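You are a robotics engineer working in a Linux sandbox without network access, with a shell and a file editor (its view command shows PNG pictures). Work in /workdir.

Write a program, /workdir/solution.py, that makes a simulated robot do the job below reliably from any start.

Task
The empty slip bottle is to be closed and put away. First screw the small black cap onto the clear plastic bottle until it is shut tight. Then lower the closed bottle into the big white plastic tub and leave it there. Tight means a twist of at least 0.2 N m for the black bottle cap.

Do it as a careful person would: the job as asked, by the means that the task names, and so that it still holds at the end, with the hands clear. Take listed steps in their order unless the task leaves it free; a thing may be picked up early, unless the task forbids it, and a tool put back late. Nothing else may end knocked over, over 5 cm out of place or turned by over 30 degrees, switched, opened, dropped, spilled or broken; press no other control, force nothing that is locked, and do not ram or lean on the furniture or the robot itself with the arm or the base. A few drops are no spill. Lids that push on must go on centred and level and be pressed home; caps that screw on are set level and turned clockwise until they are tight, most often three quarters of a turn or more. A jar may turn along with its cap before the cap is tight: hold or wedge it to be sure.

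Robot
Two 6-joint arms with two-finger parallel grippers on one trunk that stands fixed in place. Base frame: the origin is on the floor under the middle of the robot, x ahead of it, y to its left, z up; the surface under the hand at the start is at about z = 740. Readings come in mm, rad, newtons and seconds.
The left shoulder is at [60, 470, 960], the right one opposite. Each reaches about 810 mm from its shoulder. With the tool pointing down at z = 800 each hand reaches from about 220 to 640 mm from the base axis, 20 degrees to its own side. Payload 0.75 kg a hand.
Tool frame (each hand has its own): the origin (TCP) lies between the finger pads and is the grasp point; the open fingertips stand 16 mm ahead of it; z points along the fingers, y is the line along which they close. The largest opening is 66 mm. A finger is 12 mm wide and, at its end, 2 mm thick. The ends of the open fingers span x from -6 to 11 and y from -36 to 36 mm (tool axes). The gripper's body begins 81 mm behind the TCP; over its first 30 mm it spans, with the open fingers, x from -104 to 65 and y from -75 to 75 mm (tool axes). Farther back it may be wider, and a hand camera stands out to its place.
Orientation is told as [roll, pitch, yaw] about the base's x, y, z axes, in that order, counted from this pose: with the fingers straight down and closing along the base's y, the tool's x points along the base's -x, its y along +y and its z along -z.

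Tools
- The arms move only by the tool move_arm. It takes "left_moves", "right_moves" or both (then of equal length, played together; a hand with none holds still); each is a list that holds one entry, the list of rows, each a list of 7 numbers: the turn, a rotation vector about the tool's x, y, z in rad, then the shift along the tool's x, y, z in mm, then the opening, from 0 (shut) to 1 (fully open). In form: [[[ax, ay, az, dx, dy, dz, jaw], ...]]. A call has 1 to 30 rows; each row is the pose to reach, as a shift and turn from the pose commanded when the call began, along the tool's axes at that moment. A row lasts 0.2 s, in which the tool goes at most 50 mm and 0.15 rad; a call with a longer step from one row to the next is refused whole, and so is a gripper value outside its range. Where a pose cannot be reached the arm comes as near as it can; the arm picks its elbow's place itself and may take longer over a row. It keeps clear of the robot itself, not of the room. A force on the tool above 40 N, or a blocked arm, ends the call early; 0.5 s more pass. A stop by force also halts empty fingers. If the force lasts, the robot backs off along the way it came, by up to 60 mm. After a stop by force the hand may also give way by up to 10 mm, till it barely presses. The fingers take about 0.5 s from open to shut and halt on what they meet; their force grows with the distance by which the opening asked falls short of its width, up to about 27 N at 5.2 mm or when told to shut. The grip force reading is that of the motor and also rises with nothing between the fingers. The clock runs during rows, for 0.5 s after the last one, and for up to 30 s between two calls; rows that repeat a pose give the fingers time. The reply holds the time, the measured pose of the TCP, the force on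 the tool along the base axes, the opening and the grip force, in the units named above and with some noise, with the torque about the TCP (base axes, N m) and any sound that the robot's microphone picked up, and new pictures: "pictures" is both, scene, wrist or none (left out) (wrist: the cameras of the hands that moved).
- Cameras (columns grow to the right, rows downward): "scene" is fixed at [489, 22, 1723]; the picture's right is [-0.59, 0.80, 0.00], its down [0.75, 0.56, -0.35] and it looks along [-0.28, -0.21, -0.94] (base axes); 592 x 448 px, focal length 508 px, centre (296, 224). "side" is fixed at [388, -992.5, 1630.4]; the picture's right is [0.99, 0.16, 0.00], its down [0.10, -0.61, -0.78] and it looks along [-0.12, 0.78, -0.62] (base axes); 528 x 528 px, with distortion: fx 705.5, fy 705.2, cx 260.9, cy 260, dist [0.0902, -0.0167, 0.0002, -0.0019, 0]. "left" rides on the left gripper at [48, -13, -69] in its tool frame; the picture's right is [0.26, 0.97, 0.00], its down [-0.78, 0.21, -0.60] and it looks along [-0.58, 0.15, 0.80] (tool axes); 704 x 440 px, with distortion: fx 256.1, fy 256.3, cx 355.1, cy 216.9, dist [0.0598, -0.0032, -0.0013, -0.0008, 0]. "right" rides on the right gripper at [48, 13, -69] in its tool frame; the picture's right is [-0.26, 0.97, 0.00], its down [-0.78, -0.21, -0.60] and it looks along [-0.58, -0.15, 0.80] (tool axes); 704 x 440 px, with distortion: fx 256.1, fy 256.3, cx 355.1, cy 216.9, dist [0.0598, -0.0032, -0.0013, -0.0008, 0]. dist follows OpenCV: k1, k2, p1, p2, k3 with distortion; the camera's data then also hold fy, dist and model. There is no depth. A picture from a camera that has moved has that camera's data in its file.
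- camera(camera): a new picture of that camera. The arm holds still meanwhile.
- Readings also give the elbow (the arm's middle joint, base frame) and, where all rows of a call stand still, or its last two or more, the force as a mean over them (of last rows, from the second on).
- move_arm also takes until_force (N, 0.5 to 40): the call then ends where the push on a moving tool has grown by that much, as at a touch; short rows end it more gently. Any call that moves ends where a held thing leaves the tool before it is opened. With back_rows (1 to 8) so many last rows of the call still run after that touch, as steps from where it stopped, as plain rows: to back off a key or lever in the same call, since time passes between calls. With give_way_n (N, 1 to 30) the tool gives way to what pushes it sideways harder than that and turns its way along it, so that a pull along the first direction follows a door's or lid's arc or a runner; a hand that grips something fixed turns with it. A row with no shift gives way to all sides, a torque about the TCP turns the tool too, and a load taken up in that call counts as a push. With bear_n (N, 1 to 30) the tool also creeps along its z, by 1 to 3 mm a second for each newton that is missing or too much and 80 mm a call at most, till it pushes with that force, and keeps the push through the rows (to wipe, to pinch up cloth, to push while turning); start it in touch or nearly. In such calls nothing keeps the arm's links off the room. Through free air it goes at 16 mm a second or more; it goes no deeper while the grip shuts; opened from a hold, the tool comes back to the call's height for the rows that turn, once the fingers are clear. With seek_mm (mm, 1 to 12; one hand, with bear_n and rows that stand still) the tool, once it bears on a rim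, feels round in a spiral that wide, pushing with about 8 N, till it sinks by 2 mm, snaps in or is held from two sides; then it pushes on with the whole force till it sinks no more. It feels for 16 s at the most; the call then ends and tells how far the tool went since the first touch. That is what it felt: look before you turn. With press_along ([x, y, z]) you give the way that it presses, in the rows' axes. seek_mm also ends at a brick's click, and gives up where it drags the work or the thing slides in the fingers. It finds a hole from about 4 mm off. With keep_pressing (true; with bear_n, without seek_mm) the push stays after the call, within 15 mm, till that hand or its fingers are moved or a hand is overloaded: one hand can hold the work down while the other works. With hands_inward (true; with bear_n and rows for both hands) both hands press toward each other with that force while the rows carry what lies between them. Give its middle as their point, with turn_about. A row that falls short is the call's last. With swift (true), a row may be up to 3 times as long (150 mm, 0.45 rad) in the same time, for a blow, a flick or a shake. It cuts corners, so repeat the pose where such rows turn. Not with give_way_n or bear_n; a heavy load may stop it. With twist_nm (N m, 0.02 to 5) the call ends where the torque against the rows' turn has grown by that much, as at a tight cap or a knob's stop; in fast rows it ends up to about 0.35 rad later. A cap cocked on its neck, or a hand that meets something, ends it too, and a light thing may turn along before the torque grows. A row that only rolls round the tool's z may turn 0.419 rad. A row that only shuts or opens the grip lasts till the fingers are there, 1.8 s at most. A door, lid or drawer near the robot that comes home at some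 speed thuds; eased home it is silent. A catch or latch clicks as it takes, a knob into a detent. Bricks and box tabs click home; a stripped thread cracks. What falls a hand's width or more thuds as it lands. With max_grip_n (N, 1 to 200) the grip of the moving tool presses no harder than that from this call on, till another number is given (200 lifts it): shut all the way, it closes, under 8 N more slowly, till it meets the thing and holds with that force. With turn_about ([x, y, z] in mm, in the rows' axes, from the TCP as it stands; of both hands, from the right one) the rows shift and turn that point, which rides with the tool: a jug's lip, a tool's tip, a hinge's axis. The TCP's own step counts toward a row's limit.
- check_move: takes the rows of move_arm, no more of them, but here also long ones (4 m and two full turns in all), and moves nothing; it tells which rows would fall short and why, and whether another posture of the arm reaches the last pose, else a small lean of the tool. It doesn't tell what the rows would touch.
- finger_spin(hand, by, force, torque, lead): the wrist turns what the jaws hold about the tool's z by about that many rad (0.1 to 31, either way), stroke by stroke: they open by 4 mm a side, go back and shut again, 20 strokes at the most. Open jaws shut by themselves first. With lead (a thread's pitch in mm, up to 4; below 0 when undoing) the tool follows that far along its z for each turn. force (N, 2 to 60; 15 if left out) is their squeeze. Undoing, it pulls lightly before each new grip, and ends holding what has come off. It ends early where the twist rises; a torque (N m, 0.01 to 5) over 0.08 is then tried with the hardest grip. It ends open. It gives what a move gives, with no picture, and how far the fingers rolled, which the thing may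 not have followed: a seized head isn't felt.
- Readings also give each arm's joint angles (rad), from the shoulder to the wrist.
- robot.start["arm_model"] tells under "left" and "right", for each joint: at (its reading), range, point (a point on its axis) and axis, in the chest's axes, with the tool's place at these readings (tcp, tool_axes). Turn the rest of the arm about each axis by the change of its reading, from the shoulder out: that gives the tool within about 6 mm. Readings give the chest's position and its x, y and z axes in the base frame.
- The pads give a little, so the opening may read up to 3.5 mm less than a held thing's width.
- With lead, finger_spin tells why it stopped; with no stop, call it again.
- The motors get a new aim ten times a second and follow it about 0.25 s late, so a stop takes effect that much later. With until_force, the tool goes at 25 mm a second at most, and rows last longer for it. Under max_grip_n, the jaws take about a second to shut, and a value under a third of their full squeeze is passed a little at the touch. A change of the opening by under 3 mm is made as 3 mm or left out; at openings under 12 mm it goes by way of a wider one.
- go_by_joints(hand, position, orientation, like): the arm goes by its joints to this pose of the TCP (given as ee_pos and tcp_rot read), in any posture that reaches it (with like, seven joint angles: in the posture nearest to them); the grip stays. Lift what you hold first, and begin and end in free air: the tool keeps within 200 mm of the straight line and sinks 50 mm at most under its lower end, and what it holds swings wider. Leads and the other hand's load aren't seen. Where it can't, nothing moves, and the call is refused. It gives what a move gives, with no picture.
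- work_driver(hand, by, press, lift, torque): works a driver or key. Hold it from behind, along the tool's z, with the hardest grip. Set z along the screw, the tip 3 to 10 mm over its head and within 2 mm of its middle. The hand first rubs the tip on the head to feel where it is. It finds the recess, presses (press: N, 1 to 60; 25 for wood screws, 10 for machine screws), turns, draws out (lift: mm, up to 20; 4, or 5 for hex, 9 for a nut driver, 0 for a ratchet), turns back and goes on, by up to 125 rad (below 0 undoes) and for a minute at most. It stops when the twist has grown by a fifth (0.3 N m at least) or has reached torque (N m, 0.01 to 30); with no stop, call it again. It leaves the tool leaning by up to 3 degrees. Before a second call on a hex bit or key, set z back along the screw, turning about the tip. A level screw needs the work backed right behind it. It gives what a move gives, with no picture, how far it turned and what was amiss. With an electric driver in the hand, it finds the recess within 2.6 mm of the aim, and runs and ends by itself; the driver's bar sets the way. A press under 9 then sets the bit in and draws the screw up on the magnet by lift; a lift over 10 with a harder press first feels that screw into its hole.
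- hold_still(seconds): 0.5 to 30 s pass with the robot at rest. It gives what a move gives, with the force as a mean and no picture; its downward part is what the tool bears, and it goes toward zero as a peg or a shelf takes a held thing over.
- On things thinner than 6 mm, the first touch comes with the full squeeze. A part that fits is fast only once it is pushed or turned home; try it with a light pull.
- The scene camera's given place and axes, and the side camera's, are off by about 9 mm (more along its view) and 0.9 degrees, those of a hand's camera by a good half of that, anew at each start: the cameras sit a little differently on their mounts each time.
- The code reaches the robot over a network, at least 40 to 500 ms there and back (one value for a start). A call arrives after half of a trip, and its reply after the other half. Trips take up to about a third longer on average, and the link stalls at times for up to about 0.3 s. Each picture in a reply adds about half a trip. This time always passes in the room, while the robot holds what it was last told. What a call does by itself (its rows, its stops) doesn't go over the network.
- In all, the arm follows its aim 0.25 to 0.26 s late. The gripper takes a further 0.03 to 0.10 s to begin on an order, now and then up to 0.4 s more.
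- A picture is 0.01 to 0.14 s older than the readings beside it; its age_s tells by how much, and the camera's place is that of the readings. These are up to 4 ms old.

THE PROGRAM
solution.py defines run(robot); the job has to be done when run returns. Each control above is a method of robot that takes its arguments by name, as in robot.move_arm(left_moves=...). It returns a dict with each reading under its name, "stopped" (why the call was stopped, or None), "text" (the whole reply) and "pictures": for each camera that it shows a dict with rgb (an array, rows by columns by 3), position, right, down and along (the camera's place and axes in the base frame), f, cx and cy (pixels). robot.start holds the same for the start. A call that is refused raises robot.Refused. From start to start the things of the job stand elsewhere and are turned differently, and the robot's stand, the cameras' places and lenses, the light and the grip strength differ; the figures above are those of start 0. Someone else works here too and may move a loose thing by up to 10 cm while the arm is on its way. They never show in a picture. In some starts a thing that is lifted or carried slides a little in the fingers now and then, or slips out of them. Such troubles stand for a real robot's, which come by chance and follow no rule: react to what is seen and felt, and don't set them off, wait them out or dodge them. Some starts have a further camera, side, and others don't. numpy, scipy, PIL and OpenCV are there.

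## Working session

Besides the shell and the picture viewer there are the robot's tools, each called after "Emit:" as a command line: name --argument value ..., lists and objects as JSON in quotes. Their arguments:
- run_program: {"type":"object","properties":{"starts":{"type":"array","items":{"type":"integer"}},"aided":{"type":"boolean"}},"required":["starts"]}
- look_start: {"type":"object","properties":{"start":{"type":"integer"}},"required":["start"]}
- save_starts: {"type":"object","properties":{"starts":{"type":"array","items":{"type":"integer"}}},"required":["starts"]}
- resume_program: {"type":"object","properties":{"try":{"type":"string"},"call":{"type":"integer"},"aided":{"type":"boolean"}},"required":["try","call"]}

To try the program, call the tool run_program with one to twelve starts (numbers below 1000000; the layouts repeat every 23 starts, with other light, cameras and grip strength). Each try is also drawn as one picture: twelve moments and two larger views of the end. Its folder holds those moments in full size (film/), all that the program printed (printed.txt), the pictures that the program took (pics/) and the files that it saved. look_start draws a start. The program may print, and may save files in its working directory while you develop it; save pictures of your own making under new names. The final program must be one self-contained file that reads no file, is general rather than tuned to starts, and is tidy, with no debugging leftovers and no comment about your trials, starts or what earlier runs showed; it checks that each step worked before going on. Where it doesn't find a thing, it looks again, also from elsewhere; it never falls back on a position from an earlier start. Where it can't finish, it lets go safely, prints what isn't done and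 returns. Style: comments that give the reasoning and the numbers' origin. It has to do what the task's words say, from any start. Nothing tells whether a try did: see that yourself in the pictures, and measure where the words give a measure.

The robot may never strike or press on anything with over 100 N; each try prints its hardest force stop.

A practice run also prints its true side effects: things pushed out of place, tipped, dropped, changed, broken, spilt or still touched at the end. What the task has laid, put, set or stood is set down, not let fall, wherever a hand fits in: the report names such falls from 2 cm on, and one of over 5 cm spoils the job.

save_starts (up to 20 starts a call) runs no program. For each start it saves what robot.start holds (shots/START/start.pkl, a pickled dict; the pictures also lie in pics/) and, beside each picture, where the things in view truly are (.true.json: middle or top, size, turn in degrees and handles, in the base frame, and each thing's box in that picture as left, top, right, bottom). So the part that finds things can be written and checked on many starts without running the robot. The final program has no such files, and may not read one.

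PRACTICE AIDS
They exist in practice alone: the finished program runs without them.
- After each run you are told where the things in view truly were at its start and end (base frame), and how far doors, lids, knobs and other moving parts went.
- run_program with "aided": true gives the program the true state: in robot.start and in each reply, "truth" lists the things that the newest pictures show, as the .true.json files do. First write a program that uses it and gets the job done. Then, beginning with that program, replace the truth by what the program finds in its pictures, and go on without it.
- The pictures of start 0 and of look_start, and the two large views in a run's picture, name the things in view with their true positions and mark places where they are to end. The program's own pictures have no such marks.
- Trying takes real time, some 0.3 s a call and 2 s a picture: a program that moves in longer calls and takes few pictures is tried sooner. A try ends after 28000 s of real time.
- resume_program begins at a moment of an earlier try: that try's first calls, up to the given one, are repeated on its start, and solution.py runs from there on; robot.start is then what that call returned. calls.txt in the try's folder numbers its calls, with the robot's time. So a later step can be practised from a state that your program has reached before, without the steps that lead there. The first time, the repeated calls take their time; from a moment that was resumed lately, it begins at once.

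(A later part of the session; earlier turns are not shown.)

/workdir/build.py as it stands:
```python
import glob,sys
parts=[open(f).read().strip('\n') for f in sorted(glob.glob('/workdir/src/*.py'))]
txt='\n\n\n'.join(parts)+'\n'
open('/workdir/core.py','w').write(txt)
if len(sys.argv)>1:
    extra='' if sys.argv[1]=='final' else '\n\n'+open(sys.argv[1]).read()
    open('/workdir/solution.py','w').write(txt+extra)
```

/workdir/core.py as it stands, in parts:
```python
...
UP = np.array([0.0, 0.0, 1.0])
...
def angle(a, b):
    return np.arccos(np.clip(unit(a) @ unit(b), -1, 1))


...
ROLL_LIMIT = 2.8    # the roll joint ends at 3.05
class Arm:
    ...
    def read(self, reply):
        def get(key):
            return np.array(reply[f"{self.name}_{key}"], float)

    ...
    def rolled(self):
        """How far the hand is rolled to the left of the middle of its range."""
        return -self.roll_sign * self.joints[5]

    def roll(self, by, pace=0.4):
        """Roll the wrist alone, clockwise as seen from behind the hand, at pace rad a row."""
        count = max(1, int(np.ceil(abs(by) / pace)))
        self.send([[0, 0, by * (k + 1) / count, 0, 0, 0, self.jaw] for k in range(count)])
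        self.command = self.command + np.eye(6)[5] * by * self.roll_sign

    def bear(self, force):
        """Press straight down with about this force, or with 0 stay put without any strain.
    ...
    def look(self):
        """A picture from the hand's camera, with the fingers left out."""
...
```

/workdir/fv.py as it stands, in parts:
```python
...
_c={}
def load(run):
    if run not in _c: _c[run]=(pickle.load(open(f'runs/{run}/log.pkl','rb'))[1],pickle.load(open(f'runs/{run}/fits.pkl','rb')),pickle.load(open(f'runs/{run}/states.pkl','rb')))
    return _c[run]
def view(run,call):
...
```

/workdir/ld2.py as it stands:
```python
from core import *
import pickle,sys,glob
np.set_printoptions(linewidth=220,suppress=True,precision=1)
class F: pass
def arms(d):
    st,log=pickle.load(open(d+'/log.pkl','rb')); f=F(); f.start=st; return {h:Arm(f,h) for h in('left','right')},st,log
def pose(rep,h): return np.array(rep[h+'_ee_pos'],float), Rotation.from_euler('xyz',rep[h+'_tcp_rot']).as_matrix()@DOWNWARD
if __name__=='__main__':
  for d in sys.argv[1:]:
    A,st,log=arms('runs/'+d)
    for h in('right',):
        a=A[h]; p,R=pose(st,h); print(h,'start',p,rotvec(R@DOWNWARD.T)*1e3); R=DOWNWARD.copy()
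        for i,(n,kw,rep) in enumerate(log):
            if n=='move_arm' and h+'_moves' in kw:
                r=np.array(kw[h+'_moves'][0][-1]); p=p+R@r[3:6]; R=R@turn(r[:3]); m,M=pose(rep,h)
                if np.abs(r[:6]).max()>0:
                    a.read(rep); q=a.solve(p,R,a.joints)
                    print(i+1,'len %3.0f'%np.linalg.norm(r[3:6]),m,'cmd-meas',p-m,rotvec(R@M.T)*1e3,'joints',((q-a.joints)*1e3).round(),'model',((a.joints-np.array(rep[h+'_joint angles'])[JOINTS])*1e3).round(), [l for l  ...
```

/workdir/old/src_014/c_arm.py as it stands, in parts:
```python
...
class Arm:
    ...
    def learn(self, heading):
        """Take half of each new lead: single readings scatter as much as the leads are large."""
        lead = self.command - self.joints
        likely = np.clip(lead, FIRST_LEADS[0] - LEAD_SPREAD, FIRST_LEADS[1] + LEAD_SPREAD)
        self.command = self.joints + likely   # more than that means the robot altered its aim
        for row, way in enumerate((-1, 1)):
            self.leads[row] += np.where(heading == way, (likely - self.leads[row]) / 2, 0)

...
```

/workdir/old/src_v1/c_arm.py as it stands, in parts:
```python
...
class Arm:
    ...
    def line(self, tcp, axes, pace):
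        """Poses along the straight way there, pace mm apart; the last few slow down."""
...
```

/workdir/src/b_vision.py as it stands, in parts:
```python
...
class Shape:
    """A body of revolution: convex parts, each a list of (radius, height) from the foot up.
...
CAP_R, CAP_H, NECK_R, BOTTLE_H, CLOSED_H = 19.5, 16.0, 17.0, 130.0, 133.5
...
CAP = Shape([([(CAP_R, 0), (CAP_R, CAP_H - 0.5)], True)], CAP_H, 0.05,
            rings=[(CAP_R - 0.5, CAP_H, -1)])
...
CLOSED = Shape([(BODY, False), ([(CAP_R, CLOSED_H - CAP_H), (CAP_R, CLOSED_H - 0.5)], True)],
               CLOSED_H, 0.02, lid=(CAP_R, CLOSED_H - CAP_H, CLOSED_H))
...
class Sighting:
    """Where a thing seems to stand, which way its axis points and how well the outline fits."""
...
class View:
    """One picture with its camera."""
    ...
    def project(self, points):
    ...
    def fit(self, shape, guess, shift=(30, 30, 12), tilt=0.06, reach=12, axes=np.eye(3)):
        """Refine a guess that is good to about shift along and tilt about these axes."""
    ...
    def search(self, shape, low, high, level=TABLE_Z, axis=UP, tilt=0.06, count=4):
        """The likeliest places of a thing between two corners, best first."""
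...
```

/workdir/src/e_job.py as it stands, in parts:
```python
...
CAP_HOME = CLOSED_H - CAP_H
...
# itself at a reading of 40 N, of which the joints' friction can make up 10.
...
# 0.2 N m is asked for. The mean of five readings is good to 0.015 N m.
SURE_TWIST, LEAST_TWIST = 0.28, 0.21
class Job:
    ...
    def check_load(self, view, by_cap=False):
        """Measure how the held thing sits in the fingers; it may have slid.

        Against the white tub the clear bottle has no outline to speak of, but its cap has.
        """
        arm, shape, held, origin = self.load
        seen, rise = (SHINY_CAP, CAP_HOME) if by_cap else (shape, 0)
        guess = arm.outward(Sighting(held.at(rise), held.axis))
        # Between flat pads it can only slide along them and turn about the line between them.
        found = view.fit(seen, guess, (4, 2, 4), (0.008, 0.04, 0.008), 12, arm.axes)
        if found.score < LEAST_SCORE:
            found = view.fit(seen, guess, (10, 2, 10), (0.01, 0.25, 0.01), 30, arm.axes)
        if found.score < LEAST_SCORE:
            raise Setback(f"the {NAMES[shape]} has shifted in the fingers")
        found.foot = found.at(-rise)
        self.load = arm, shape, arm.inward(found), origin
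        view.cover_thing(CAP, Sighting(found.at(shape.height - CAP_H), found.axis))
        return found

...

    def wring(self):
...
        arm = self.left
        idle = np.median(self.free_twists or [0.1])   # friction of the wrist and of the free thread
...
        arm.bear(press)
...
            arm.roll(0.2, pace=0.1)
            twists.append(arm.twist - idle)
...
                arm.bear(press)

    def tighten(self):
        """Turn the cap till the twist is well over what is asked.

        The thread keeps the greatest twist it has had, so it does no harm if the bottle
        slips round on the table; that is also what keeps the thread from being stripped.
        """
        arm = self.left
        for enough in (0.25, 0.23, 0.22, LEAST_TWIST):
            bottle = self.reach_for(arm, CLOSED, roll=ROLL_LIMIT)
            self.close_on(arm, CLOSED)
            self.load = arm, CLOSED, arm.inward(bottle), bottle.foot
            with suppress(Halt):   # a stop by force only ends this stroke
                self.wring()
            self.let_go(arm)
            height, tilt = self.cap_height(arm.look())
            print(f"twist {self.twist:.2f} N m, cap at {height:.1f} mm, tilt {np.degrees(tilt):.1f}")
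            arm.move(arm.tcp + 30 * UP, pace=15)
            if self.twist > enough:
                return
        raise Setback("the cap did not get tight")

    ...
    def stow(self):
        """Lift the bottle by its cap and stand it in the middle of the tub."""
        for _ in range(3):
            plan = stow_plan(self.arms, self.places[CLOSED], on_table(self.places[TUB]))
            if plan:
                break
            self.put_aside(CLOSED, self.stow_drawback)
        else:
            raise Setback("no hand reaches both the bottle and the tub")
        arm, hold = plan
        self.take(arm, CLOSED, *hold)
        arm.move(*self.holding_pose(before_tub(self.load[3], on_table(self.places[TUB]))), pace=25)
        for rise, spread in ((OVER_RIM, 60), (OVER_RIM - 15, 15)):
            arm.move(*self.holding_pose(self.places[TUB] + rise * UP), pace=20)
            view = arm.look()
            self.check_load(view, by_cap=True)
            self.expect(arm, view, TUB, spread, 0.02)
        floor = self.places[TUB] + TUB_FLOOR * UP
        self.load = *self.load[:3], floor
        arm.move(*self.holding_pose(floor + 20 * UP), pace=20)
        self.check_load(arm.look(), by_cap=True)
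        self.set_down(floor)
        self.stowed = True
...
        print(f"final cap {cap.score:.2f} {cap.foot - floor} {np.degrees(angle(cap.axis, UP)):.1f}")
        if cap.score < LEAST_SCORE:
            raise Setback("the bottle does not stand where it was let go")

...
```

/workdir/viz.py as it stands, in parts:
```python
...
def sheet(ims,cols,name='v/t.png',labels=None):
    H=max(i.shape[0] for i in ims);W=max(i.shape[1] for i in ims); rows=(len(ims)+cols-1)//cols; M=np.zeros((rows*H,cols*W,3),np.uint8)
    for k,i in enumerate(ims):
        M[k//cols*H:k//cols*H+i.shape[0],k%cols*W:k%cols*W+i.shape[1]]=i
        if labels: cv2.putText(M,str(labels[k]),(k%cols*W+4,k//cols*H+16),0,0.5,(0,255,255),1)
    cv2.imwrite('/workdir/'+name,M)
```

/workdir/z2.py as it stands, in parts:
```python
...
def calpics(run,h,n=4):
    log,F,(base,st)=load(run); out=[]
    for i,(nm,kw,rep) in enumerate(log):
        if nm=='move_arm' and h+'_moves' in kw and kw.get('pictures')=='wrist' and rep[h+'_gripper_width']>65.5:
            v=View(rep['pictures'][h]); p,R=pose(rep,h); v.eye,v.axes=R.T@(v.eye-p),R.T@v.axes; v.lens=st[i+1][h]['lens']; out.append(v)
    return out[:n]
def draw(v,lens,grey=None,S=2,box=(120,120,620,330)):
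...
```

View /workdir/v/t.png

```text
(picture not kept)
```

```bash
cd /workdir; python3 - <<'E'
p='src/b_vision.py'; s=open(p).read()
s=s.replace('''CLOSED = Shape(''','''# At a flat angle the cap's top mirrors the room and is brighter than the tub's inside.
SHINY_CAP = Shape(CAP.parts, CAP_H, 0.05, sign=0, rings=CAP.rings)
CLOSED = Shape(''')
open(p,'w').write(s)
p='src/e_job.py'; s=open(p).read()
s=s.replace("(CAP, CAP_HOME) if by_cap","(SHINY_CAP, CAP_HOME) if by_cap")
s=s.replace("cap = arm.look().fit(CAP, Sighting(self.places[CLOSED] + CAP_HOME * UP, UP), (8, 8, 5), 0.04)","cap = arm.look().fit(SHINY_CAP, Sighting(self.places[CLOSED] + CAP_HOME * UP, UP), (6, 6, 3), 0.03)")
a=s.index('    def wring(self)'); b=s.index('    def tighten')
s=s[:a]+'''    def wring(self):
        """One slow stroke in short steps, pressing ever harder, with the twist read at each."""
        arm = self.left
        idle = np.median(self.free_twists or [0.1])   # friction of the wrist and of the free thread
        # The pads carry 1.05 to 1.3 times their squeeze before they slide down the cap, and
        # after 10 mm of that they would rub on the bottle and spoil the measurement.
        press, lowest = min(TIGHTEN_FORCE - 4, 1.05 * arm.squeeze), arm.tcp[2] - 6
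        twists, firm = [], 0
        arm.bear(press)
        while self.twist < SURE_TWIST and arm.rolled() > 0.2 - ROLL_LIMIT and arm.tcp[2] > lowest:
            arm.roll(0.2, pace=0.1)
            twists.append(arm.twist - idle)
            self.twist = max(self.twist, sum(twists[-5:]) / 5)
            firm += twists[-1] > 0.14
            if firm >= 5 and self.twist < SURE_TWIST:
                press, firm = min(press + 2, TIGHTEN_FORCE), 0
                arm.bear(press)

'''+s[b:]
s=s.replace("RUN_FORCE, TIGHTEN_FORCE = 12.0, 28.0","RUN_FORCE, TIGHTEN_FORCE = 12.0, 31.0").replace("mean of six readings","mean of five readings")
open(p,'w').write(s)
E
python3 build.py wrap.py
cat > t3.py <<'E'
from fv import *
import glob
np.set_printoptions(precision=1,suppress=True)
for d in sorted(glob.glob('runs/015_start*')):
    run=d[5:]; log,F,_=load(run); call=F[-1][0]; v,its=view(run,call)
    g=[f for f in F if f[0]==call][0]
    # guess: truth-free, from the last held pose
    import re
    l=[x for x in open(d+'/printed.txt') if 'set_down' in x][-1]; fl=np.array(eval(re.search(r'\[\[(.*)\]\]',l).group(1)))
    out=[]
    for off in((0,0,0),(4,-4,0),(45,0,0),(0,45,0),(-45,0,0),(0,-45,0)):
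        c=v.fit(SHINY_CAP,Sighting(fl+off+CAP_HOME*UP,UP),(6,6,3),0.03); out.append(f'{c.score:.2f}'+(f' {c.foot-fl} {np.degrees(angle(c.axis,UP)):.1f}' if abs(sum(off))<9 else ''))
    print(run,*out,sep=' | ')
E
OMP_NUM_THREADS=1 python3 t3.py; grep -h "load CLO\|spot TUB" runs/015_start{16,19,21,24}/printed.txt | cut -c1-130; grep -n "spot CLO\|Setback" runs/015_start21/printed.txt | cut -c1-150 | tail -14
```

```text
015_start10 | 0.91 [  2.5   3.8 118.3] 2.0 | 0.91 [  2.4   3.8 118.4] 2.0 | 0.25 | 0.10 | 0.11 | 0.16
015_start11 | 0.88 [ -0.1   3.3 119.3] 1.4 | 0.88 [ -0.1   3.3 119.3] 1.4 | 0.06 | 0.21 | 0.17 | 0.08
015_start14 | 0.97 [  0.2  -0.1 118.5] 1.9 | 0.97 [  0.2  -0.1 118.4] 1.8 | 0.10 | 0.19 | 0.22 | 0.08
015_start15 | 0.86 [ -0.9  -1.4 118.1] 1.5 | 0.86 [ -0.9  -1.5 118. ] 1.5 | 0.13 | 0.17 | 0.26 | 0.16
015_start16 | 0.94 [  4.4   2.4 117. ] 3.5 | 0.94 [  4.4   2.4 117. ] 3.5 | 0.23 | 0.19 | 0.36 | 0.11
015_start17 | 0.71 [ -1.   -1.1 116.3] 1.6 | 0.71 [ -1.   -1.1 116.3] 1.8 | 0.09 | 0.14 | 0.18 | 0.10
015_start19 | 0.94 [  2.7   1.7 117.9] 1.2 | 0.94 [  2.8   1.7 117.9] 1.3 | 0.13 | 0.23 | 0.16 | 0.23
015_start20 | 0.89 [  2.7   4.4 119. ] 2.8 | 0.89 [  2.7   4.4 119. ] 2.8 | 0.21 | 0.16 | 0.16 | 0.17
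015_start21 | 0.85 [  1.    0.6 119.9] 0.7 | 0.85 [  1.    0.6 119.9] 0.7 | 0.26 | 0.27 | 0.30 | 0.20
015_start22 | 0.92 [  1.8   2.1 118.7] 1.8 | 0.92 [  1.8   2.1 118.6] 1.8 | 0.09 | 0.18 | 0.21 | 0.08
015_start23 | 0.91 [ -1.6   4.2 119.2] 1.9 | 0.90 [ -1.6   4.2 119.3] 1.8 | 0.09 | 0.21 | 0.27 | 0.07
015_start24 | 0.94 [ -1.6   5.4 116.1] 1.4 | 0.94 [ -1.6   5.4 116.1] 1.4 | 0.13 | 0.16 | 0.19 | 0.16
  [97] load CLO tool [ 30.9   2.5 131.6] tilt [-1.2 14.6] s0.78/0.68 w38.5
  [100] load CLO tool [ 32.1   1.9 131.8] tilt [-1.  15.1] s0.60/0.70 w38.5
  [100] r spot TUB [ 513.9 -164.   735.3] tool [ 73.6   6.5 287.3] tilt [-0.7 13. ] s0.59/0.45 skew [2.  2.2] tcp [ 520.8 -162.8 1
  [102] load CLO tool [ 32.5   1.7 131.7] tilt [-0.9 15.3] s0.63/0.70 w38.5
  [102] r spot TUB [ 514.8 -164.7  734.1] tool [ 70.7   4.6 272.7] tilt [-1.2 15.2] s0.60/0.44 skew [1.7 2.1] tcp [ 510.4 -165.9 1
  [104] load CLO tool [ 31.4   1.  131.9] tilt [-0.6 14.8] s0.74/0.69 w38.5
  [103] load CLO tool [ 57.3  -0.6 124.3] tilt [ 0.1 25.4] s0.66/0.60 w38.6
  [106] load CLO tool [ 56.   -2.3 124.6] tilt [ 0.9 24.8] s0.63/0.68 w38.6
  [106] r spot TUB [ 307.  -113.6  738.4] tool [132.4   1.7 265.7] tilt [-0.9 25.6] s0.68/0.26 skew [ 0.5 -1.1] tcp [ 304.6 -112.1
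  [108] load CLO tool [ 56.7  -3.9 124.7] tilt [ 1.6 25.1] s0.63/0.68 w38.6
  [108] r spot TUB [ 309.7 -110.4  736.9] tool [116.5  -2.3 254.7] tilt [ 0.5 25.4] s0.58/0.38 skew [ 1.  -1.8] tcp [ 305.2 -117.8
  [110] load CLO tool [ 50.   -3.8 121.8] tilt [ 2.  21.4] s0.76/0.63 w38.6
  [87] load CLO tool [ -1.   -0.7 135.7] tilt [ 0.3 -0.3] s0.94/0.81 w38.6
  [89] load CLO tool [ -1.   -0.6 135.6] tilt [ 0.3 -0.3] s0.94/0.80 w38.6
  [124] load CLO tool [ 55.3  -0.8 127.7] tilt [ 0.3 24.6] s0.63/0.61 w38.6
  [127] load CLO tool [ 50.   -1.7 126.6] tilt [ 1.  21.3] s0.75/0.67 w38.6
  [127] r spot TUB [ 447.  -139.9  738.9] tool [129.7 -10.5 270.2] tilt [ 1.7 25.8] s0.75/0.31 skew [0.1 0.2] tcp [ 441.8 -142.7 1
  [129] load CLO tool [ 57.2  -1.9 127.8] tilt [ 0.8 25. ] s0.95/0.71 w38.6
  [129] r spot TUB [ 444.6 -138.7  739.1] tool [102.5  -6.2 257.4] tilt [ 1.9 20.9] s0.60/0.41 skew [0.5 0.9] tcp [ 447.5 -139.9 1
  [131] load CLO tool [ 52.2  -2.5 126.5] tilt [ 1.3 22.3] s0.77/0.68 w38.6
  [162] load CLO tool [  0.3  -0.5 138.6] tilt [0.1 0.2] s0.95/0.81 w38.4
  [165] load CLO tool [ -1.1  -1.6 138.3] tilt [ 0.6 -0.5] s0.90/0.71 w38.4
  [165] r spot TUB [ 325.7 -184.1  739.3] tool [  1.6  -0.6 298.8] tilt [-0.2  0.4] s0.69/0.62 skew [ 1.3 -0.9] tcp [ 324.1 -183.5
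  [167] load CLO tool [ -1.2  -2.7 138.3] tilt [ 1.2 -0.5] s0.88/0.73 w38.4
  [167] r spot TUB [ 326.3 -184.3  739.3] tool [ -2.4  -4.4 280.2] tilt [ 0.5 -0.6] s0.69/0.60 skew [ 1.2 -1. ] tcp [ 325.3 -182.5
  [169] load CLO tool [  0.4  -3.9 138.2] tilt [1.7 0.2] s0.94/0.72 w38.4
79:  [82] l spot CLO [439.8 132.7 736.8] tool [ -0.5  -0.3 164.2] tilt [ 0.2 -0.3] s0.89/1.00 skew [0.7 1.5] tcp [440.  132.2 901. ] rel 20 bot [440.0
80:  [84] l spot CLO [439.9 133.1 737. ] tool [ -1.5  -0.6 136. ] tilt [ 0.1 -0.5] s0.91/1.00 skew [0.8 1.5] tcp [439.9 133.5 873. ] rel 20 bot [440.0
88:  [94] l spot CLO [387.9  78.4 736.8] tool [  0.6  -0.7 181.6] tilt [0.2 0.2] s0.96/1.00 skew [0.8 1.5] tcp [387.9  78.3 918.4] rel 20 bot [389.0, 
92:  [97] r spot CLO [389.8  84.  740.3] tool [ 40.6   3.9 187. ] tilt [-1.  22.9] s0.84/0.83 skew [-1.2 -0.5] tcp [371.1  51.5 928. ] rel 20 bot [389
94:  [99] r spot CLO [389.7  83.8 741.1] tool [ 50.7   0.2 150.7] tilt [-0.1 23.5] s0.74/0.76 skew [-1.4 -0.4] tcp [381.6  70.3 899.3] rel 20 bot [389
96:  [101] r spot CLO [388.6  83.  742.2] tool [ 50.5  -1.2 122.6] tilt [ 0.5 23.1] s0.70/0.77 skew [-1.9  0.3] tcp [386.8  80.2 874.8] rel 20 bot [38
97:  [103] r spot CLO [389.9  83.8 741. ] tool [ 55.3   2.1 128.6] tilt [-0.9 24.5] s0.66/0.74 skew [-2.  -0.5] tcp [387.3  79.5 880.9] rel 20 bot [38
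98:  [105] r spot CLO [388.8  83.1 742.2] tool [ 50.3  -1.5 121.6] tilt [ 0.7 23.4] s0.73/0.76 skew [-2.1  0.4] tcp [387.   79.6 873.8] rel 20 bot [38
99:Setback: the hand did not get round the bottle
104:  [115] r spot CLO [389.8  83.7 740.2] tool [ 55.8  -0.  183.7] tilt [-0.4 24.9] s0.80/0.74 skew [-1.1 -0.6] tcp [373.4  59.  929.9] rel 20 bot [3
105:  [117] r spot CLO [389.4  83.4 741. ] tool [ 52.   -0.8 149.4] tilt [ 0.2 23.8] s0.71/0.75 skew [-1.4 -0.3] tcp [381.7  70.7 898.5] rel 20 bot [3
106:  [119] r spot CLO [389.6  84.  740.7] tool [ 50.4   0.9 123.7] tilt [-0.2 23.7] s0.65/0.77 skew [-1.8 -0.4] tcp [387.3  79.3 874.1] rel 20 bot [3
107:  [121] r spot CLO [388.9  83.  742.4] tool [ 55.2  -1.6 125.4] tilt [ 0.4 24.1] s0.72/0.74 skew [-1.8  0.2] tcp [387.   80.9 879.4] rel 20 bot [3
120:Setback: the bottle does not stand where it was let go
```

```bash
cd /workdir; sed -n 1,32p runs/015_start22/printed.txt | cut -c1-240; python3 - <<'E'
import glob,pickle,numpy as np
np.set_printoptions(precision=1,suppress=True,linewidth=200)
A=[]
for d in sorted(glob.glob('/workdir/runs/015_start*')):
    for n,h,t,mv,miss,ch in pickle.load(open(d+'/learn.pkl','rb')):
        A.append((np.linalg.norm(mv),mv[2],*miss,t))
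A=np.array(A)
for lab,m in(('long',A[:,0]>100),('down mid',(A[:,0]<100)&(A[:,0]>7)&(A[:,1]<-5)&(A[:,5]==0)),('down touching',(A[:,0]>22)&(A[:,0]<40)&(A[:,1]<-5)&(A[:,5]==1)),('up mid',(A[:,0]<100)&(A[:,0]>7)&(A[:,1]>5)),('small',A[:,0]<7)):
    print(lab,m.sum(),A[m,2:5].mean(0),A[m,2:5].std(0),np.abs(A[m,2:5]).max(0))
E
```

```text
  cal l [ 47.8 -12.5 -64.6] 0.84
  cal r [ 36.7  20.3 -55.1] 0.88
[6] survey {'BOT': [270.0, 31.0], 'TUB': [435.0, -187.0], 'CAP': [365.0, 136.0]} [('bottle', [265.0, 40.0]), ('tub', [444.0, -191.0]), ('cap', [360.0, 140.0])]
[6] t=5.5 set_cap [] {}
[6] t=5.5 take ['left', 'CAP'] {'roll': np.float64(-0.09999999999999787)}
[6] t=5.5 reach_for ['left', 'CAP', 0.0, -0.1] {}
  cal l [ 47.8 -12.4 -64.6] 0.89
  [9] l spot BOT [261.4  34.3 736.1] tool [ -34.3 -140.2  191.8] tilt [-1.1 -4. ] s0.77/0.78 skew [2.2 3. ] tcp [364.2 137.1 927.1] rel 125 bot [265.0, 40.0, 804.0] y145 t0 cap [360.0, 140.0, 747.0] t0
  [9] l spot CAP [357.4 131.  739.1] tool [-14.   -5.5 187.7] tilt [-1.1 -4. ] s0.54/1.00 skew [2.2 3. ] tcp [364.2 137.1 927.1] rel 125 bot [265.0, 40.0, 804.0] y145 t0 cap [360.0, 140.0, 747.0] t0
  cal l [ 47.8 -12.4 -64.7] 0.90
  [11] l spot BOT [260.2  33.9 735.1] tool [ -21.3 -138.3  108.5] tilt [ 1.1 -0.7] s0.91/0.30 skew [2.8 2.4] tcp [357.4 131.4 846.4] rel 125 bot [265.0, 40.0, 804.0] y145 t0 cap [360.0, 140.0, 747.0] t0
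  [11] l spot CAP [357.2 131.7 738.7] tool [ -1.7  -1.7 107.7] tilt [ 0.9 -1.1] s0.64/1.00 skew [3.  2.7] tcp [357.4 131.4 846.4] rel 125 bot [265.0, 40.0, 804.0] y145 t0 cap [360.0, 140.0, 747.0] t0
  cal l [ 47.9 -12.3 -64.7] 0.86
  [13] l spot BOT None tcp [354.7 131.8 788.1] rel 125 bot [265.0, 40.0, 804.0] y145 t0 cap [360.0, 140.0, 747.0] t0
  [13] l spot CAP [355.5 131.2 738.3] tool [-2.7  0.6 49.7] tilt [-0.3 -2. ] s0.73/1.00 skew [4.  3.8] tcp [354.7 131.8 788.1] rel 125 bot [265.0, 40.0, 804.0] y145 t0 cap [360.0, 140.0, 747.0] t0
  [15] l spot BOT None tcp [356.1 132.5 756.6] rel 125 bot [265.0, 40.0, 804.0] y145 t0 cap [360.0, 140.0, 747.0] t0
  [15] l spot CAP [355.5 130.1 738.2] tool [-1.8 -1.8 18.3] tilt [-0.3 -0.7] s0.76/1.00 skew [4.1 4.2] tcp [356.1 132.5 756.6] rel 125 bot [265.0, 40.0, 804.0] y145 t0 cap [360.0, 140.0, 747.0] t0
  [16] grip l 0 -> 38.7 33.5N
  [18] load CAP tool [-2.1 -0.  17.7] tilt [-0.2 -0.7] s0.93/0.72 w38.7
  [22] load CAP tool [-2.   0.4 17.6] tilt [-0.4  1.8] s0.94/0.72 w38.7
  [22] l spot BOT [257.3  27.6 736.9] tool [  1.3   4.3 189. ] tilt [-0.6 -1.5] s0.94/0.80 skew [2.5 3.4] tcp [259.   33.9 925.9] rel -86 bot [265.0, 40.0, 804.0] y145 t0 cap [266.0, 48.0, 918.0] t3
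  [24] load CAP tool [-1.9  0.3 17.6] tilt [-0.7  1.7] s0.93/0.72 w38.7
  [24] l spot BOT [258.7  28.4 736.5] tool [  0.4   1.3 169.9] tilt [-1.   0.6] s0.89/0.76 skew [3.1 2.5] tcp [257.1  26.8 906.4] rel -87 bot [265.0, 40.0, 804.0] y145 t0 cap [264.0, 41.0, 899.0] t1
  [26] load CAP tool [-1.9  0.3 17.6] tilt [-1.1  1.7] s0.92/0.72 w38.7
  [26] l spot BOT [258.2  29.8 737.6] tool [ -3.2  -1.  161. ] tilt [0.6 0.2] s0.87/0.66 skew [3.4 2.9] tcp [259.2  26.  898.6] rel -87 bot [265.0, 40.0, 804.0] y145 t0 cap [266.0, 40.0, 891.0] t2
  [28] load CAP tool [-1.9  0.3 17.6] tilt [-1.1  1.7] s0.91/0.72 w38.7
  [28] l spot BOT [258.4  28.1 737. ] tool [ -3.8   0.6 154.4] tilt [-0.1 -0.4] s0.88/0.65 skew [2.9 2.8] tcp [259.   25.5 891.4] rel -87 bot [265.0, 40.0, 804.0] y145 t0 cap [266.0, 40.0, 884.0] t2
  [29] sink True miss [ 0.1 -2.4  1.1] F [-0.1 -0.3 10.7]
  [30] bear 12.0 F [ 4.9 -9.7 18.1] tcp [258.9  23.7 877.2]
  [31] load CAP tool [-2.6  0.3 16.9] tilt [-1.3 -6.4] s0.85/0.73 w38.7
  [31] l spot BOT [259.   25.9 737.1] tool [ -6.7   0.7 139.7] tilt [-0.4 -1.9] s0.94/0.53 skew [2.2 2.6] tcp [259.   23.8 877. ] rel -85 bot [266.0, 39.0, 805.0] y144 t1 cap [266.0, 38.0, 870.0] t6
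[31] t=75.3 run_down [] {}
long 144 [-0.1  0.1 -0.8] [0.8 0.9 1.7] [2.6 3.3 6.7]
down mid 118 [-0.   0.1 -1.4] [0.8 0.8 1.5] [2.4 2.6 7. ]
down touching 60 [0.5 0.4 0.6] [1.3 1.2 4.1] [ 4.6  4.5 12.4]
up mid 120 [-0.1  0.1 -0.1] [0.6 0.7 1.6] [2.4 2.5 4.8]
small 30 [ 0.1  0.3 -0.6] [0.8 1.  1.9] [3.1 2.3 4.2]
```

```bash
cd /workdir; cat > ev.py <<'E'
"""ev.py NNN.. : disturbances seen in aided runs (jumps of things not held; slides in the fingers)"""
import sys,glob,pickle,re,numpy as np
np.set_printoptions(precision=0,suppress=True,linewidth=200)
for d in sorted(sum((glob.glob(f'runs/{a}_start*') for a in sys.argv[1:]),[]),key=lambda d:(d[:8],int(d.split('start')[1]))):
    try: start,log=pickle.load(open(d+'/log.pkl','rb'))
    except Exception as e: print(d,e); continue
    last={t['name']:(np.array(t['centre']),0) for t in start.get('truth',[])}; out=[]; shut=0
    for i,(n,kw,rep) in enumerate(log):
        if min(rep['left_gripper_width'],rep['right_gripper_width'])<60: 
            h='left' if rep['left_gripper_width']<60 else 'right'; tcp=np.array(rep[h+'_ee_pos'])
        else: h=None
        for t in rep.get('truth',[]):
            k=t['name']; c=np.array(t['centre'])
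            near=h and np.linalg.norm((c-tcp)[:2])<25 and tcp[2]-c[2]<95
            if k in last and not near and np.linalg.norm(c-last[k][0])>12 and not last[k][1]: out.append(f'[{i+1} t{rep["clock"]:.0f}] {k} {last[k][0]}->{c} tilt {t["tilt"]} L{np.array(rep["left_ee_pos"])} w{rep["left_gripper_width"]:.0f}')
            last[k]=(c,near)
    L=[np.array([float(x) for x in re.search(r'tool \[(.*?)\]',l).group(1).split()]) if ' load ' in l else None for l in open(d+'/printed.txt') if ' load ' in l or ' grip ' in l]
    sl=[abs(b[2]-a[2]) for a,b in zip(L,L[1:]) if a is not None and b is not None]
    print(d[5:],'max slide %.1f'%max(sl or [0]),*out,sep=' | ')
E
python3 ev.py 012 014 015; grep -h " cal " runs/01[45]_start*/printed.txt | sort | awk '{print}' | uniq | wc -l; for d in runs/01[45]_start*; do echo $d $(grep " cal l" $d/printed.txt | sed -n '1p;$p' | cut -c8-) R $(grep " cal r" $d/printed.txt | sed -n '1p;$p'| cut -c8-); done
```

```text
012_start3 | max slide 2.2
012_start18 | max slide 0.5
014_start0 | max slide 0.8 | [10 t35] slip bottle [438.  55. 804.]->[340.  45. 804.] tilt 0 L[436.  64. 902.] w66
014_start1 | max slide 1.7
014_start2 | max slide 3.2
014_start4 | max slide 1.3
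014_start5 | max slide 1.0
014_start6 | max slide 0.5
014_start7 | max slide 3.1
014_start8 | max slide 1.3 | [10 t32] slip bottle [391. -11. 804.]->[454. -64. 804.] tilt 0 L[ 268.  403. 1082.] w66
014_start9 | max slide 0.8
014_start10 | max slide 1.6 | [8 t29] slip bottle [484.  96. 804.]->[435. 136. 804.] tilt 0 L[478. 102. 936.] w66
014_start12 | max slide 2.5 | [8 t28] slip bottle [498. -19. 804.]->[576. -70. 804.] tilt 0 L[ 268.  402. 1082.] w66
014_start13 | max slide 0.3
015_start10 | max slide 2.1
015_start11 | max slide 1.1
015_start14 | max slide 1.9
015_start15 | max slide 2.1
015_start16 | max slide 0.7
015_start17 | max slide 1.3 | [8 t36] slip bottle [425. -44. 804.]->[488. -56. 805.] tilt 1 L[ 269.  400. 1080.] w66
015_start19 | max slide 2.9
015_start20 | max slide 0.8
015_start21 | max slide 1.3
015_start22 | max slide 1.1
015_start23 | max slide 0.5
015_start24 | max slide 1.2
179
runs/014_start0 [ 49.6 -10.8 -67.3] 0.92 [ 49.6 -11. -67.3] 0.91 R [ 45.2 13.9 -62.4] 0.76 [ 45.1 14.3 -62.1] 0.97
runs/014_start1 [ 40.6 -14.7 -60. ] 0.83 [ 40.7 -14.7 -60.2] 0.85 R [ 50. 12.5 -68.4] 0.73 [ 47.7 14.4 -62.3] 0.99
runs/014_start10 [ 50.6 -14.8 -70.5] 0.94 [ 50.5 -14.8 -70.5] 0.95 R [ 53.1 16.8 -70.4] 0.76 [ 53.1 16.8 -70.2] 0.88
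runs/014_start12 [ 53.9 -13.6 -78.4] 0.97 [ 53.9 -13.6 -78.4] 0.95 R [ 44.1 10.4 -64.2] 0.75 [ 44.1 10.5 -64.2] 0.84
runs/014_start13 [ 52.9 -13. -68.8] 0.82 [ 52.9 -13.1 -68.7] 0.90 R [ 42.8 17. -53.4] 0.83 [ 42.8 17. -53.4] 0.83
runs/014_start2 [ 51.5 -11.9 -67.5] 0.90 [ 51.5 -12. -67.6] 0.89 R [ 47.7 19.1 -63.4] 0.89 [ 53. 16.1 -76.9] 0.94
runs/014_start4 [ 46.3 -17.2 -66.2] 0.91 [ 46.3 -16.9 -66.3] 0.98 R [ 42.2 14. -52.9] 0.85 [ 46.7 10.5 -65.2] 0.92
runs/014_start5 [ 43.4 -9.6 -65.2] 0.85 [ 45.6 -13.8 -72.8] 0.88 R [ 43.1 10.5 -65.6] 0.80 [ 43.1 10.6 -65.5] 1.00
runs/014_start6 [ 51.1 -10.6 -80.7] 0.93 [ 51. -10.7 -81. ] 0.90 R [ 49.3 15.7 -67.1] 0.85 [ 49.2 16. -67. ] 0.99
runs/014_start7 [ 45.3 -11.1 -67.4] 0.85 [ 45.3 -11. -67.5] 0.86 R [ 45.9 11.8 -59.5] 0.85 [ 50.3 8.1 -71.6] 0.97
runs/014_start8 [ 47.9 -16.3 -69.2] 0.92 [ 47.9 -16.3 -69.2] 0.91 R [ 46.7 13.4 -60.9] 0.87 [ 51.5 10. -73.1] 0.96
runs/014_start9 [ 50.6 -16. -72.7] 0.90 [ 48.8 -12.1 -66.1] 0.88 R [ 46.3 9.7 -70.4] 0.76 [ 46.1 10.1 -70.1] 0.98
runs/015_start10 [ 50.6 -14.8 -70.4] 0.93 [ 50.6 -14.8 -70.5] 0.95 R [ 53.1 16.8 -70.3] 0.76 [ 53. 16.9 -70.2] 0.90
runs/015_start11 [ 42.1 -11. -60.3] 0.86 [ 44.2 -15. -67.4] 0.89 R [ 44.8 19.2 -73. ] 0.72 [ 45.1 19.2 -74.1] 0.99
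runs/015_start14 [ 57.7 -11.3 -75.5] 0.95 [ 57.8 -11.5 -75.5] 0.89 R [ 41.2 13.2 -65.8] 0.77 [ 41.1 13.4 -65.5] 1.00
runs/015_start15 [ 50.1 -15.9 -68.8] 0.90 [ 49.9 -16.2 -68.8] 0.85 R [ 46.3 9.1 -59.6] 0.87 [ 46.2 9.4 -59.5] 0.97
runs/015_start16 [ 52.1 -9.8 -73.3] 0.83 [ 52.1 -9.8 -73.2] 0.93 R [ 45.2 16.2 -67. ] 0.71 [ 45.4 16.2 -67.6] 0.97
runs/015_start17 [ 44.5 -16.8 -70.9] 0.97 [ 44.5 -16.9 -70.9] 0.99 R [ 43.4 13.6 -64.2] 0.77 [ 43.3 13.8 -64.4] 0.89
runs/015_start19 [ 48. -17.9 -72.5] 0.94 [ 48. -17.9 -72.5] 0.92 R [ 46.8 14.3 -70.3] 0.86 [ 46.6 14.6 -70.1] 0.95
runs/015_start20 [ 51.7 -14. -76.1] 0.90 [ 51.8 -14. -76.1] 0.97 R [ 41.6 16.6 -57.9] 0.77 [ 48.3 16.6 -77.8] 1.00
runs/015_start21 [ 42.1 -10.9 -58.1] 0.93 [ 42. -10.9 -57.7] 0.91 R [ 48.4 10.9 -60.2] 0.75 [ 48.3 11.1 -60. ] 0.88
runs/015_start22 [ 47.8 -12.5 -64.6] 0.84 [ 47.9 -12.3 -64.7] 0.86 R [ 36.7 20.3 -55.1] 0.88 [ 41.9 17.6 -69.8] 0.99
runs/015_start23 [ 44.3 -10.3 -74.2] 0.87 [ 44.3 -10.3 -74.2] 0.91 R [ 41.9 18.3 -60. ] 0.82 [ 46.9 15.6 -74. ] 0.95
runs/015_start24 [ 43.7 -6. -67.8] 0.96 [ 43.8 -6. -68. ] 0.95 R [ 50.9 13.4 -76.7] 0.95 [ 50.8 13.6 -76.7] 0.98
```

```bash
cd /workdir; cat > z3.py <<'E'
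from z2 import *
ims=[];L=[]
for run,h in(('015_start22','right'),('015_start21','left'),('014_start9','left'),('014_start1','left')):
    V=calpics(run,h); 
    ims+= [draw(V[0],V[0].lens,S=1.45),draw(V[-1],V[-1].lens,S=1.45)]; L+=[run+h+' first',' last']
sheet(ims,2,labels=L)
E
OMP_NUM_THREADS=1 python3 z3.py
```

```text
(no output)
```

View /workdir/v/t.png

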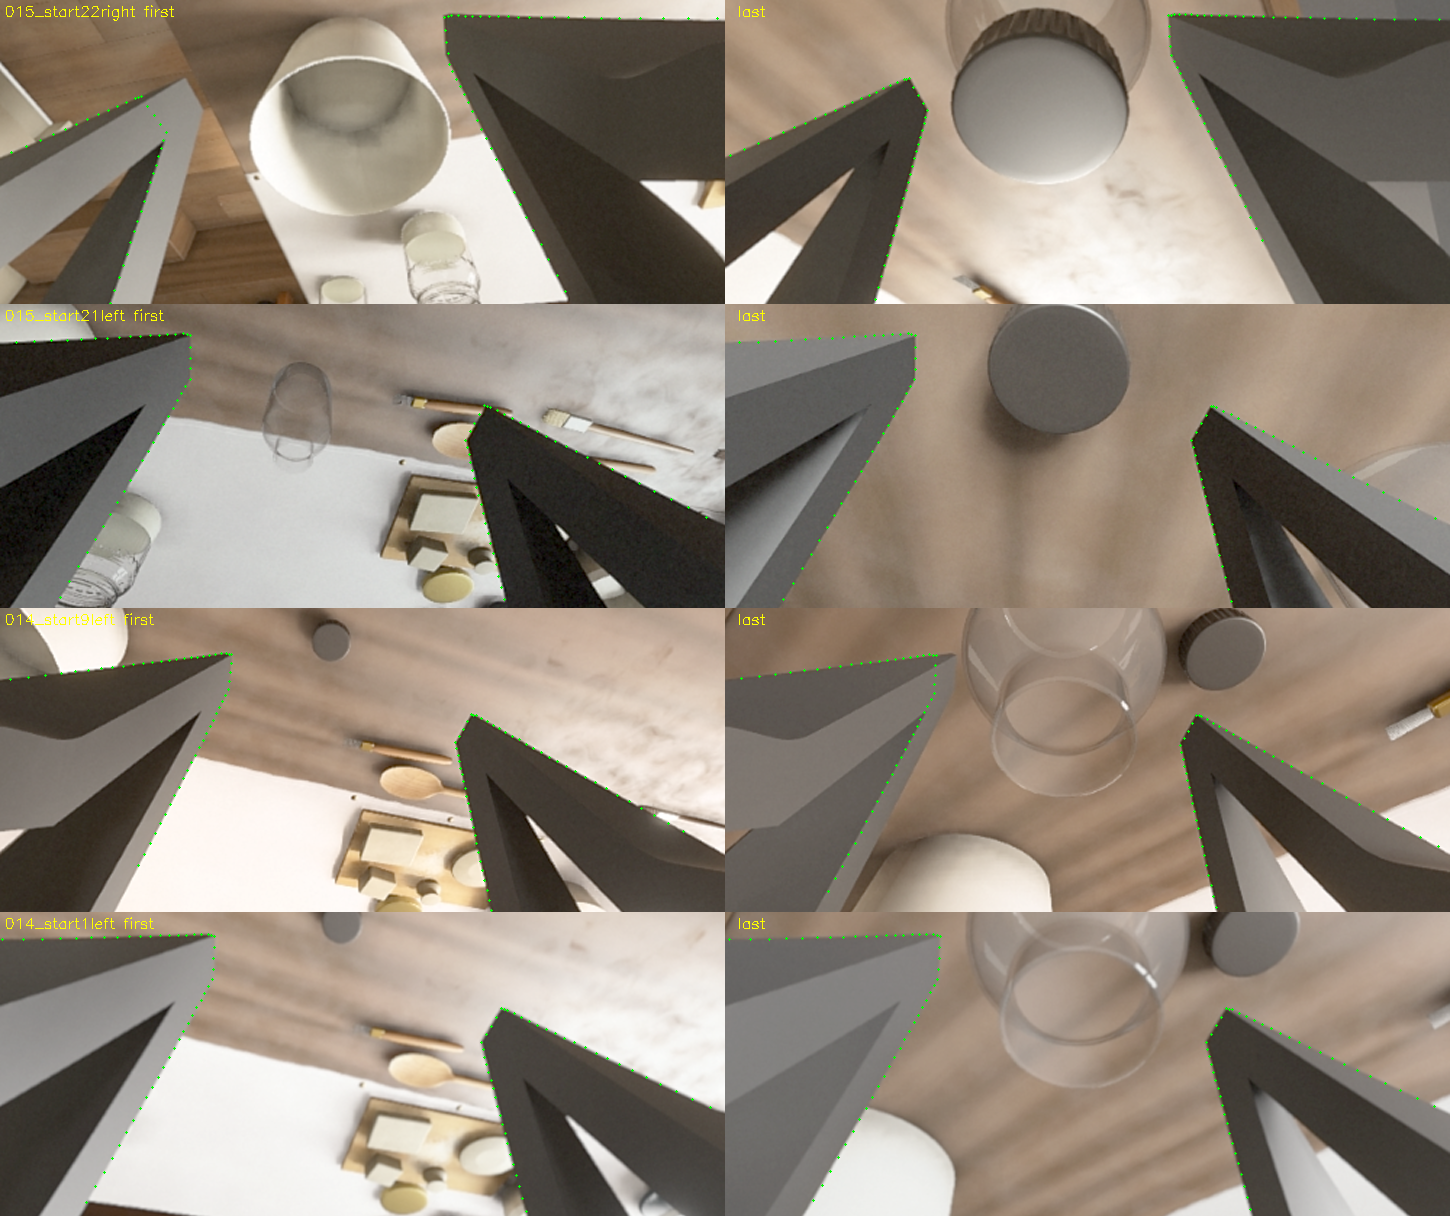

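```bash
cd /workdir; cat > z4.py <<'E'
from z2 import *
import glob
D=[]
for d in sorted(glob.glob('runs/01[45]_start*')):
    for h in('left','right'):
        V=calpics(d[5:],h,4); _c=__import__('fv')._c
        D.append((d[5:],h,[(dict(position=v.eye,right=v.axes[:,0],down=v.axes[:,1],along=v.axes[:,2],f=v.focal[0],fy=v.focal[1],cx=v.centre[0],cy=v.centre[1],dist=v.dist,rgb=v.rgb),v.lens) for v in V]))
    _c.clear()
pickle.dump(D,open('cal.pkl','wb'))
# mean edge picture on the inner face
acc=np.zeros((2,240,200))
for run,h,P in D:
    lens=max((l for _,l in P),key=lambda l:l[2])
    for p,_ in P:
        v=View(p); v.eye,v.axes=lens[:2]
        for k,side in enumerate((-1,1)):
            b,x=np.mgrid[-5:55:.25,-25:25:.25]; pts=np.stack([x,side*(33+0.094*np.maximum(b,0)),17-b],-1)
            px=v.project(pts); g=map_coordinates(v.grey,[px[...,1],px[...,0]],order=1); gy,gx=np.gradient(g); acc[k]+=np.tanh(np.hypot(gx,gy)/.05)
im=np.hstack(acc); im=cv2.resize((255*im/im.max()).astype(np.uint8),None,fx=3,fy=3); im=cv2.cvtColor(im,cv2.COLOR_GRAY2BGR)
for k in(0,1):
    for x in range(-20,21,10): cv2.line(im,(k*600+(x+25)*12,0),(k*600+(x+25)*12,720),(0,90,0)); cv2.putText(im,str(x),(k*600+(x+25)*12,12),0,.4,(0,255,255))
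for b in range(0,55,10): cv2.line(im,(0,(b+5)*12),(1200,(b+5)*12),(0,90,0)); cv2.putText(im,str(b),(0,(b+5)*12),0,.4,(0,255,255))
cv2.imwrite('v/t.png',im)
for k in(0,1):
  for b in(20,25,30,35,40):
    r=acc[k][(b+5)*4]; pk=[i for i in range(1,199) if r[i]>r[i-1] and r[i]>=r[i+1] and r[i]>.3*r.max()]; print(k,b,[(i/4-25,round(r[i]/acc.max(),2)) for i in pk])
E
OMP_NUM_THREADS=1 python3 z4.py
```

```text
0 20 [(-9.25, np.float64(0.79)), (1.25, np.float64(0.93)), (2.5, np.float64(0.95)), (12.0, np.float64(0.87)), (14.75, np.float64(0.69))]
0 25 [(-11.0, np.float64(0.82)), (-0.5, np.float64(0.92)), (3.5, np.float64(0.95)), (13.0, np.float64(0.87)), (16.0, np.float64(0.64))]
0 30 [(-12.75, np.float64(0.83)), (-2.25, np.float64(0.88)), (0.5, np.float64(0.35)), (1.0, np.float64(0.36)), (1.5, np.float64(0.35)), (2.75, np.float64(0.35)), (4.25, np.float64(0.94)), (14.0, np.float64(0.88)), (17.25, np.float64(0.59)), (18.25, np.float64(0.52)), (18.75, np.float64(0.48)), (23.0, np.float64(0.29))]
0 35 [(-14.25, np.float64(0.86)), (-4.25, np.float64(0.87)), (-0.75, np.float64(0.33)), (0.75, np.float64(0.33)), (1.5, np.float64(0.32)), (5.25, np.float64(0.95)), (15.0, np.float64(0.88)), (18.5, np.float64(0.57)), (19.25, np.float64(0.57)), (20.75, np.float64(0.45))]
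0 40 [(-16.25, np.float64(0.89)), (-6.0, np.float64(0.88)), (-1.5, np.float64(0.3)), (-0.25, np.float64(0.29)), (0.5, np.float64(0.31)), (1.25, np.float64(0.3)), (2.25, np.float64(0.32)), (2.75, np.float64(0.36)), (4.25, np.float64(0.57)), (6.25, np.float64(0.91)), (16.0, np.float64(0.88)), (20.0, np.float64(0.55)), (20.75, np.float64(0.53)), (22.25, np.float64(0.5))]
1 20 [(-9.25, np.float64(1.0)), (1.0, np.float64(0.94)), (2.25, np.float64(0.95)), (12.0, np.float64(0.72)), (14.5, np.float64(0.79))]
1 25 [(-11.0, np.float64(0.99)), (-0.75, np.float64(0.94)), (1.5, np.float64(0.46)), (2.0, np.float64(0.45)), (3.25, np.float64(0.98)), (13.0, np.float64(0.75)), (16.0, np.float64(0.72))]
1 30 [(-12.75, np.float64(0.99)), (-2.5, np.float64(0.95)), (1.0, np.float64(0.39)), (1.5, np.float64(0.39)), (2.0, np.float64(0.37)), (3.0, np.float64(0.38)), (4.25, np.float64(0.99)), (14.0, np.float64(0.78)), (17.75, np.float64(0.67))]
1 35 [(-14.5, np.float64(1.0)), (-4.25, np.float64(0.93)), (-2.25, np.float64(0.37)), (-1.5, np.float64(0.36)), (-0.25, np.float64(0.35)), (0.5, np.float64(0.34)), (1.0, np.float64(0.36)), (2.0, np.float64(0.33)), (2.75, np.float64(0.35)), (5.25, np.float64(0.99)), (15.0, np.float64(0.81)), (19.25, np.float64(0.61)), (21.25, np.float64(0.36))]
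1 40 [(-16.25, np.float64(0.97)), (-6.0, np.float64(0.92)), (-3.75, np.float64(0.35)), (-3.25, np.float64(0.34)), (-2.25, np.float64(0.34)), (-0.75, np.float64(0.32)), (0.75, np.float64(0.33)), (1.5, np.float64(0.34)), (2.5, np.float64(0.35)), (4.5, np.float64(0.55)), (6.25, np.float64(0.99)), (16.0, np.float64(0.82)), (20.75, np.float64(0.59)), (21.5, np.float64(0.56)), (23.0, np.float64(0.39)), (23.75, np.float64(0.35))]
```

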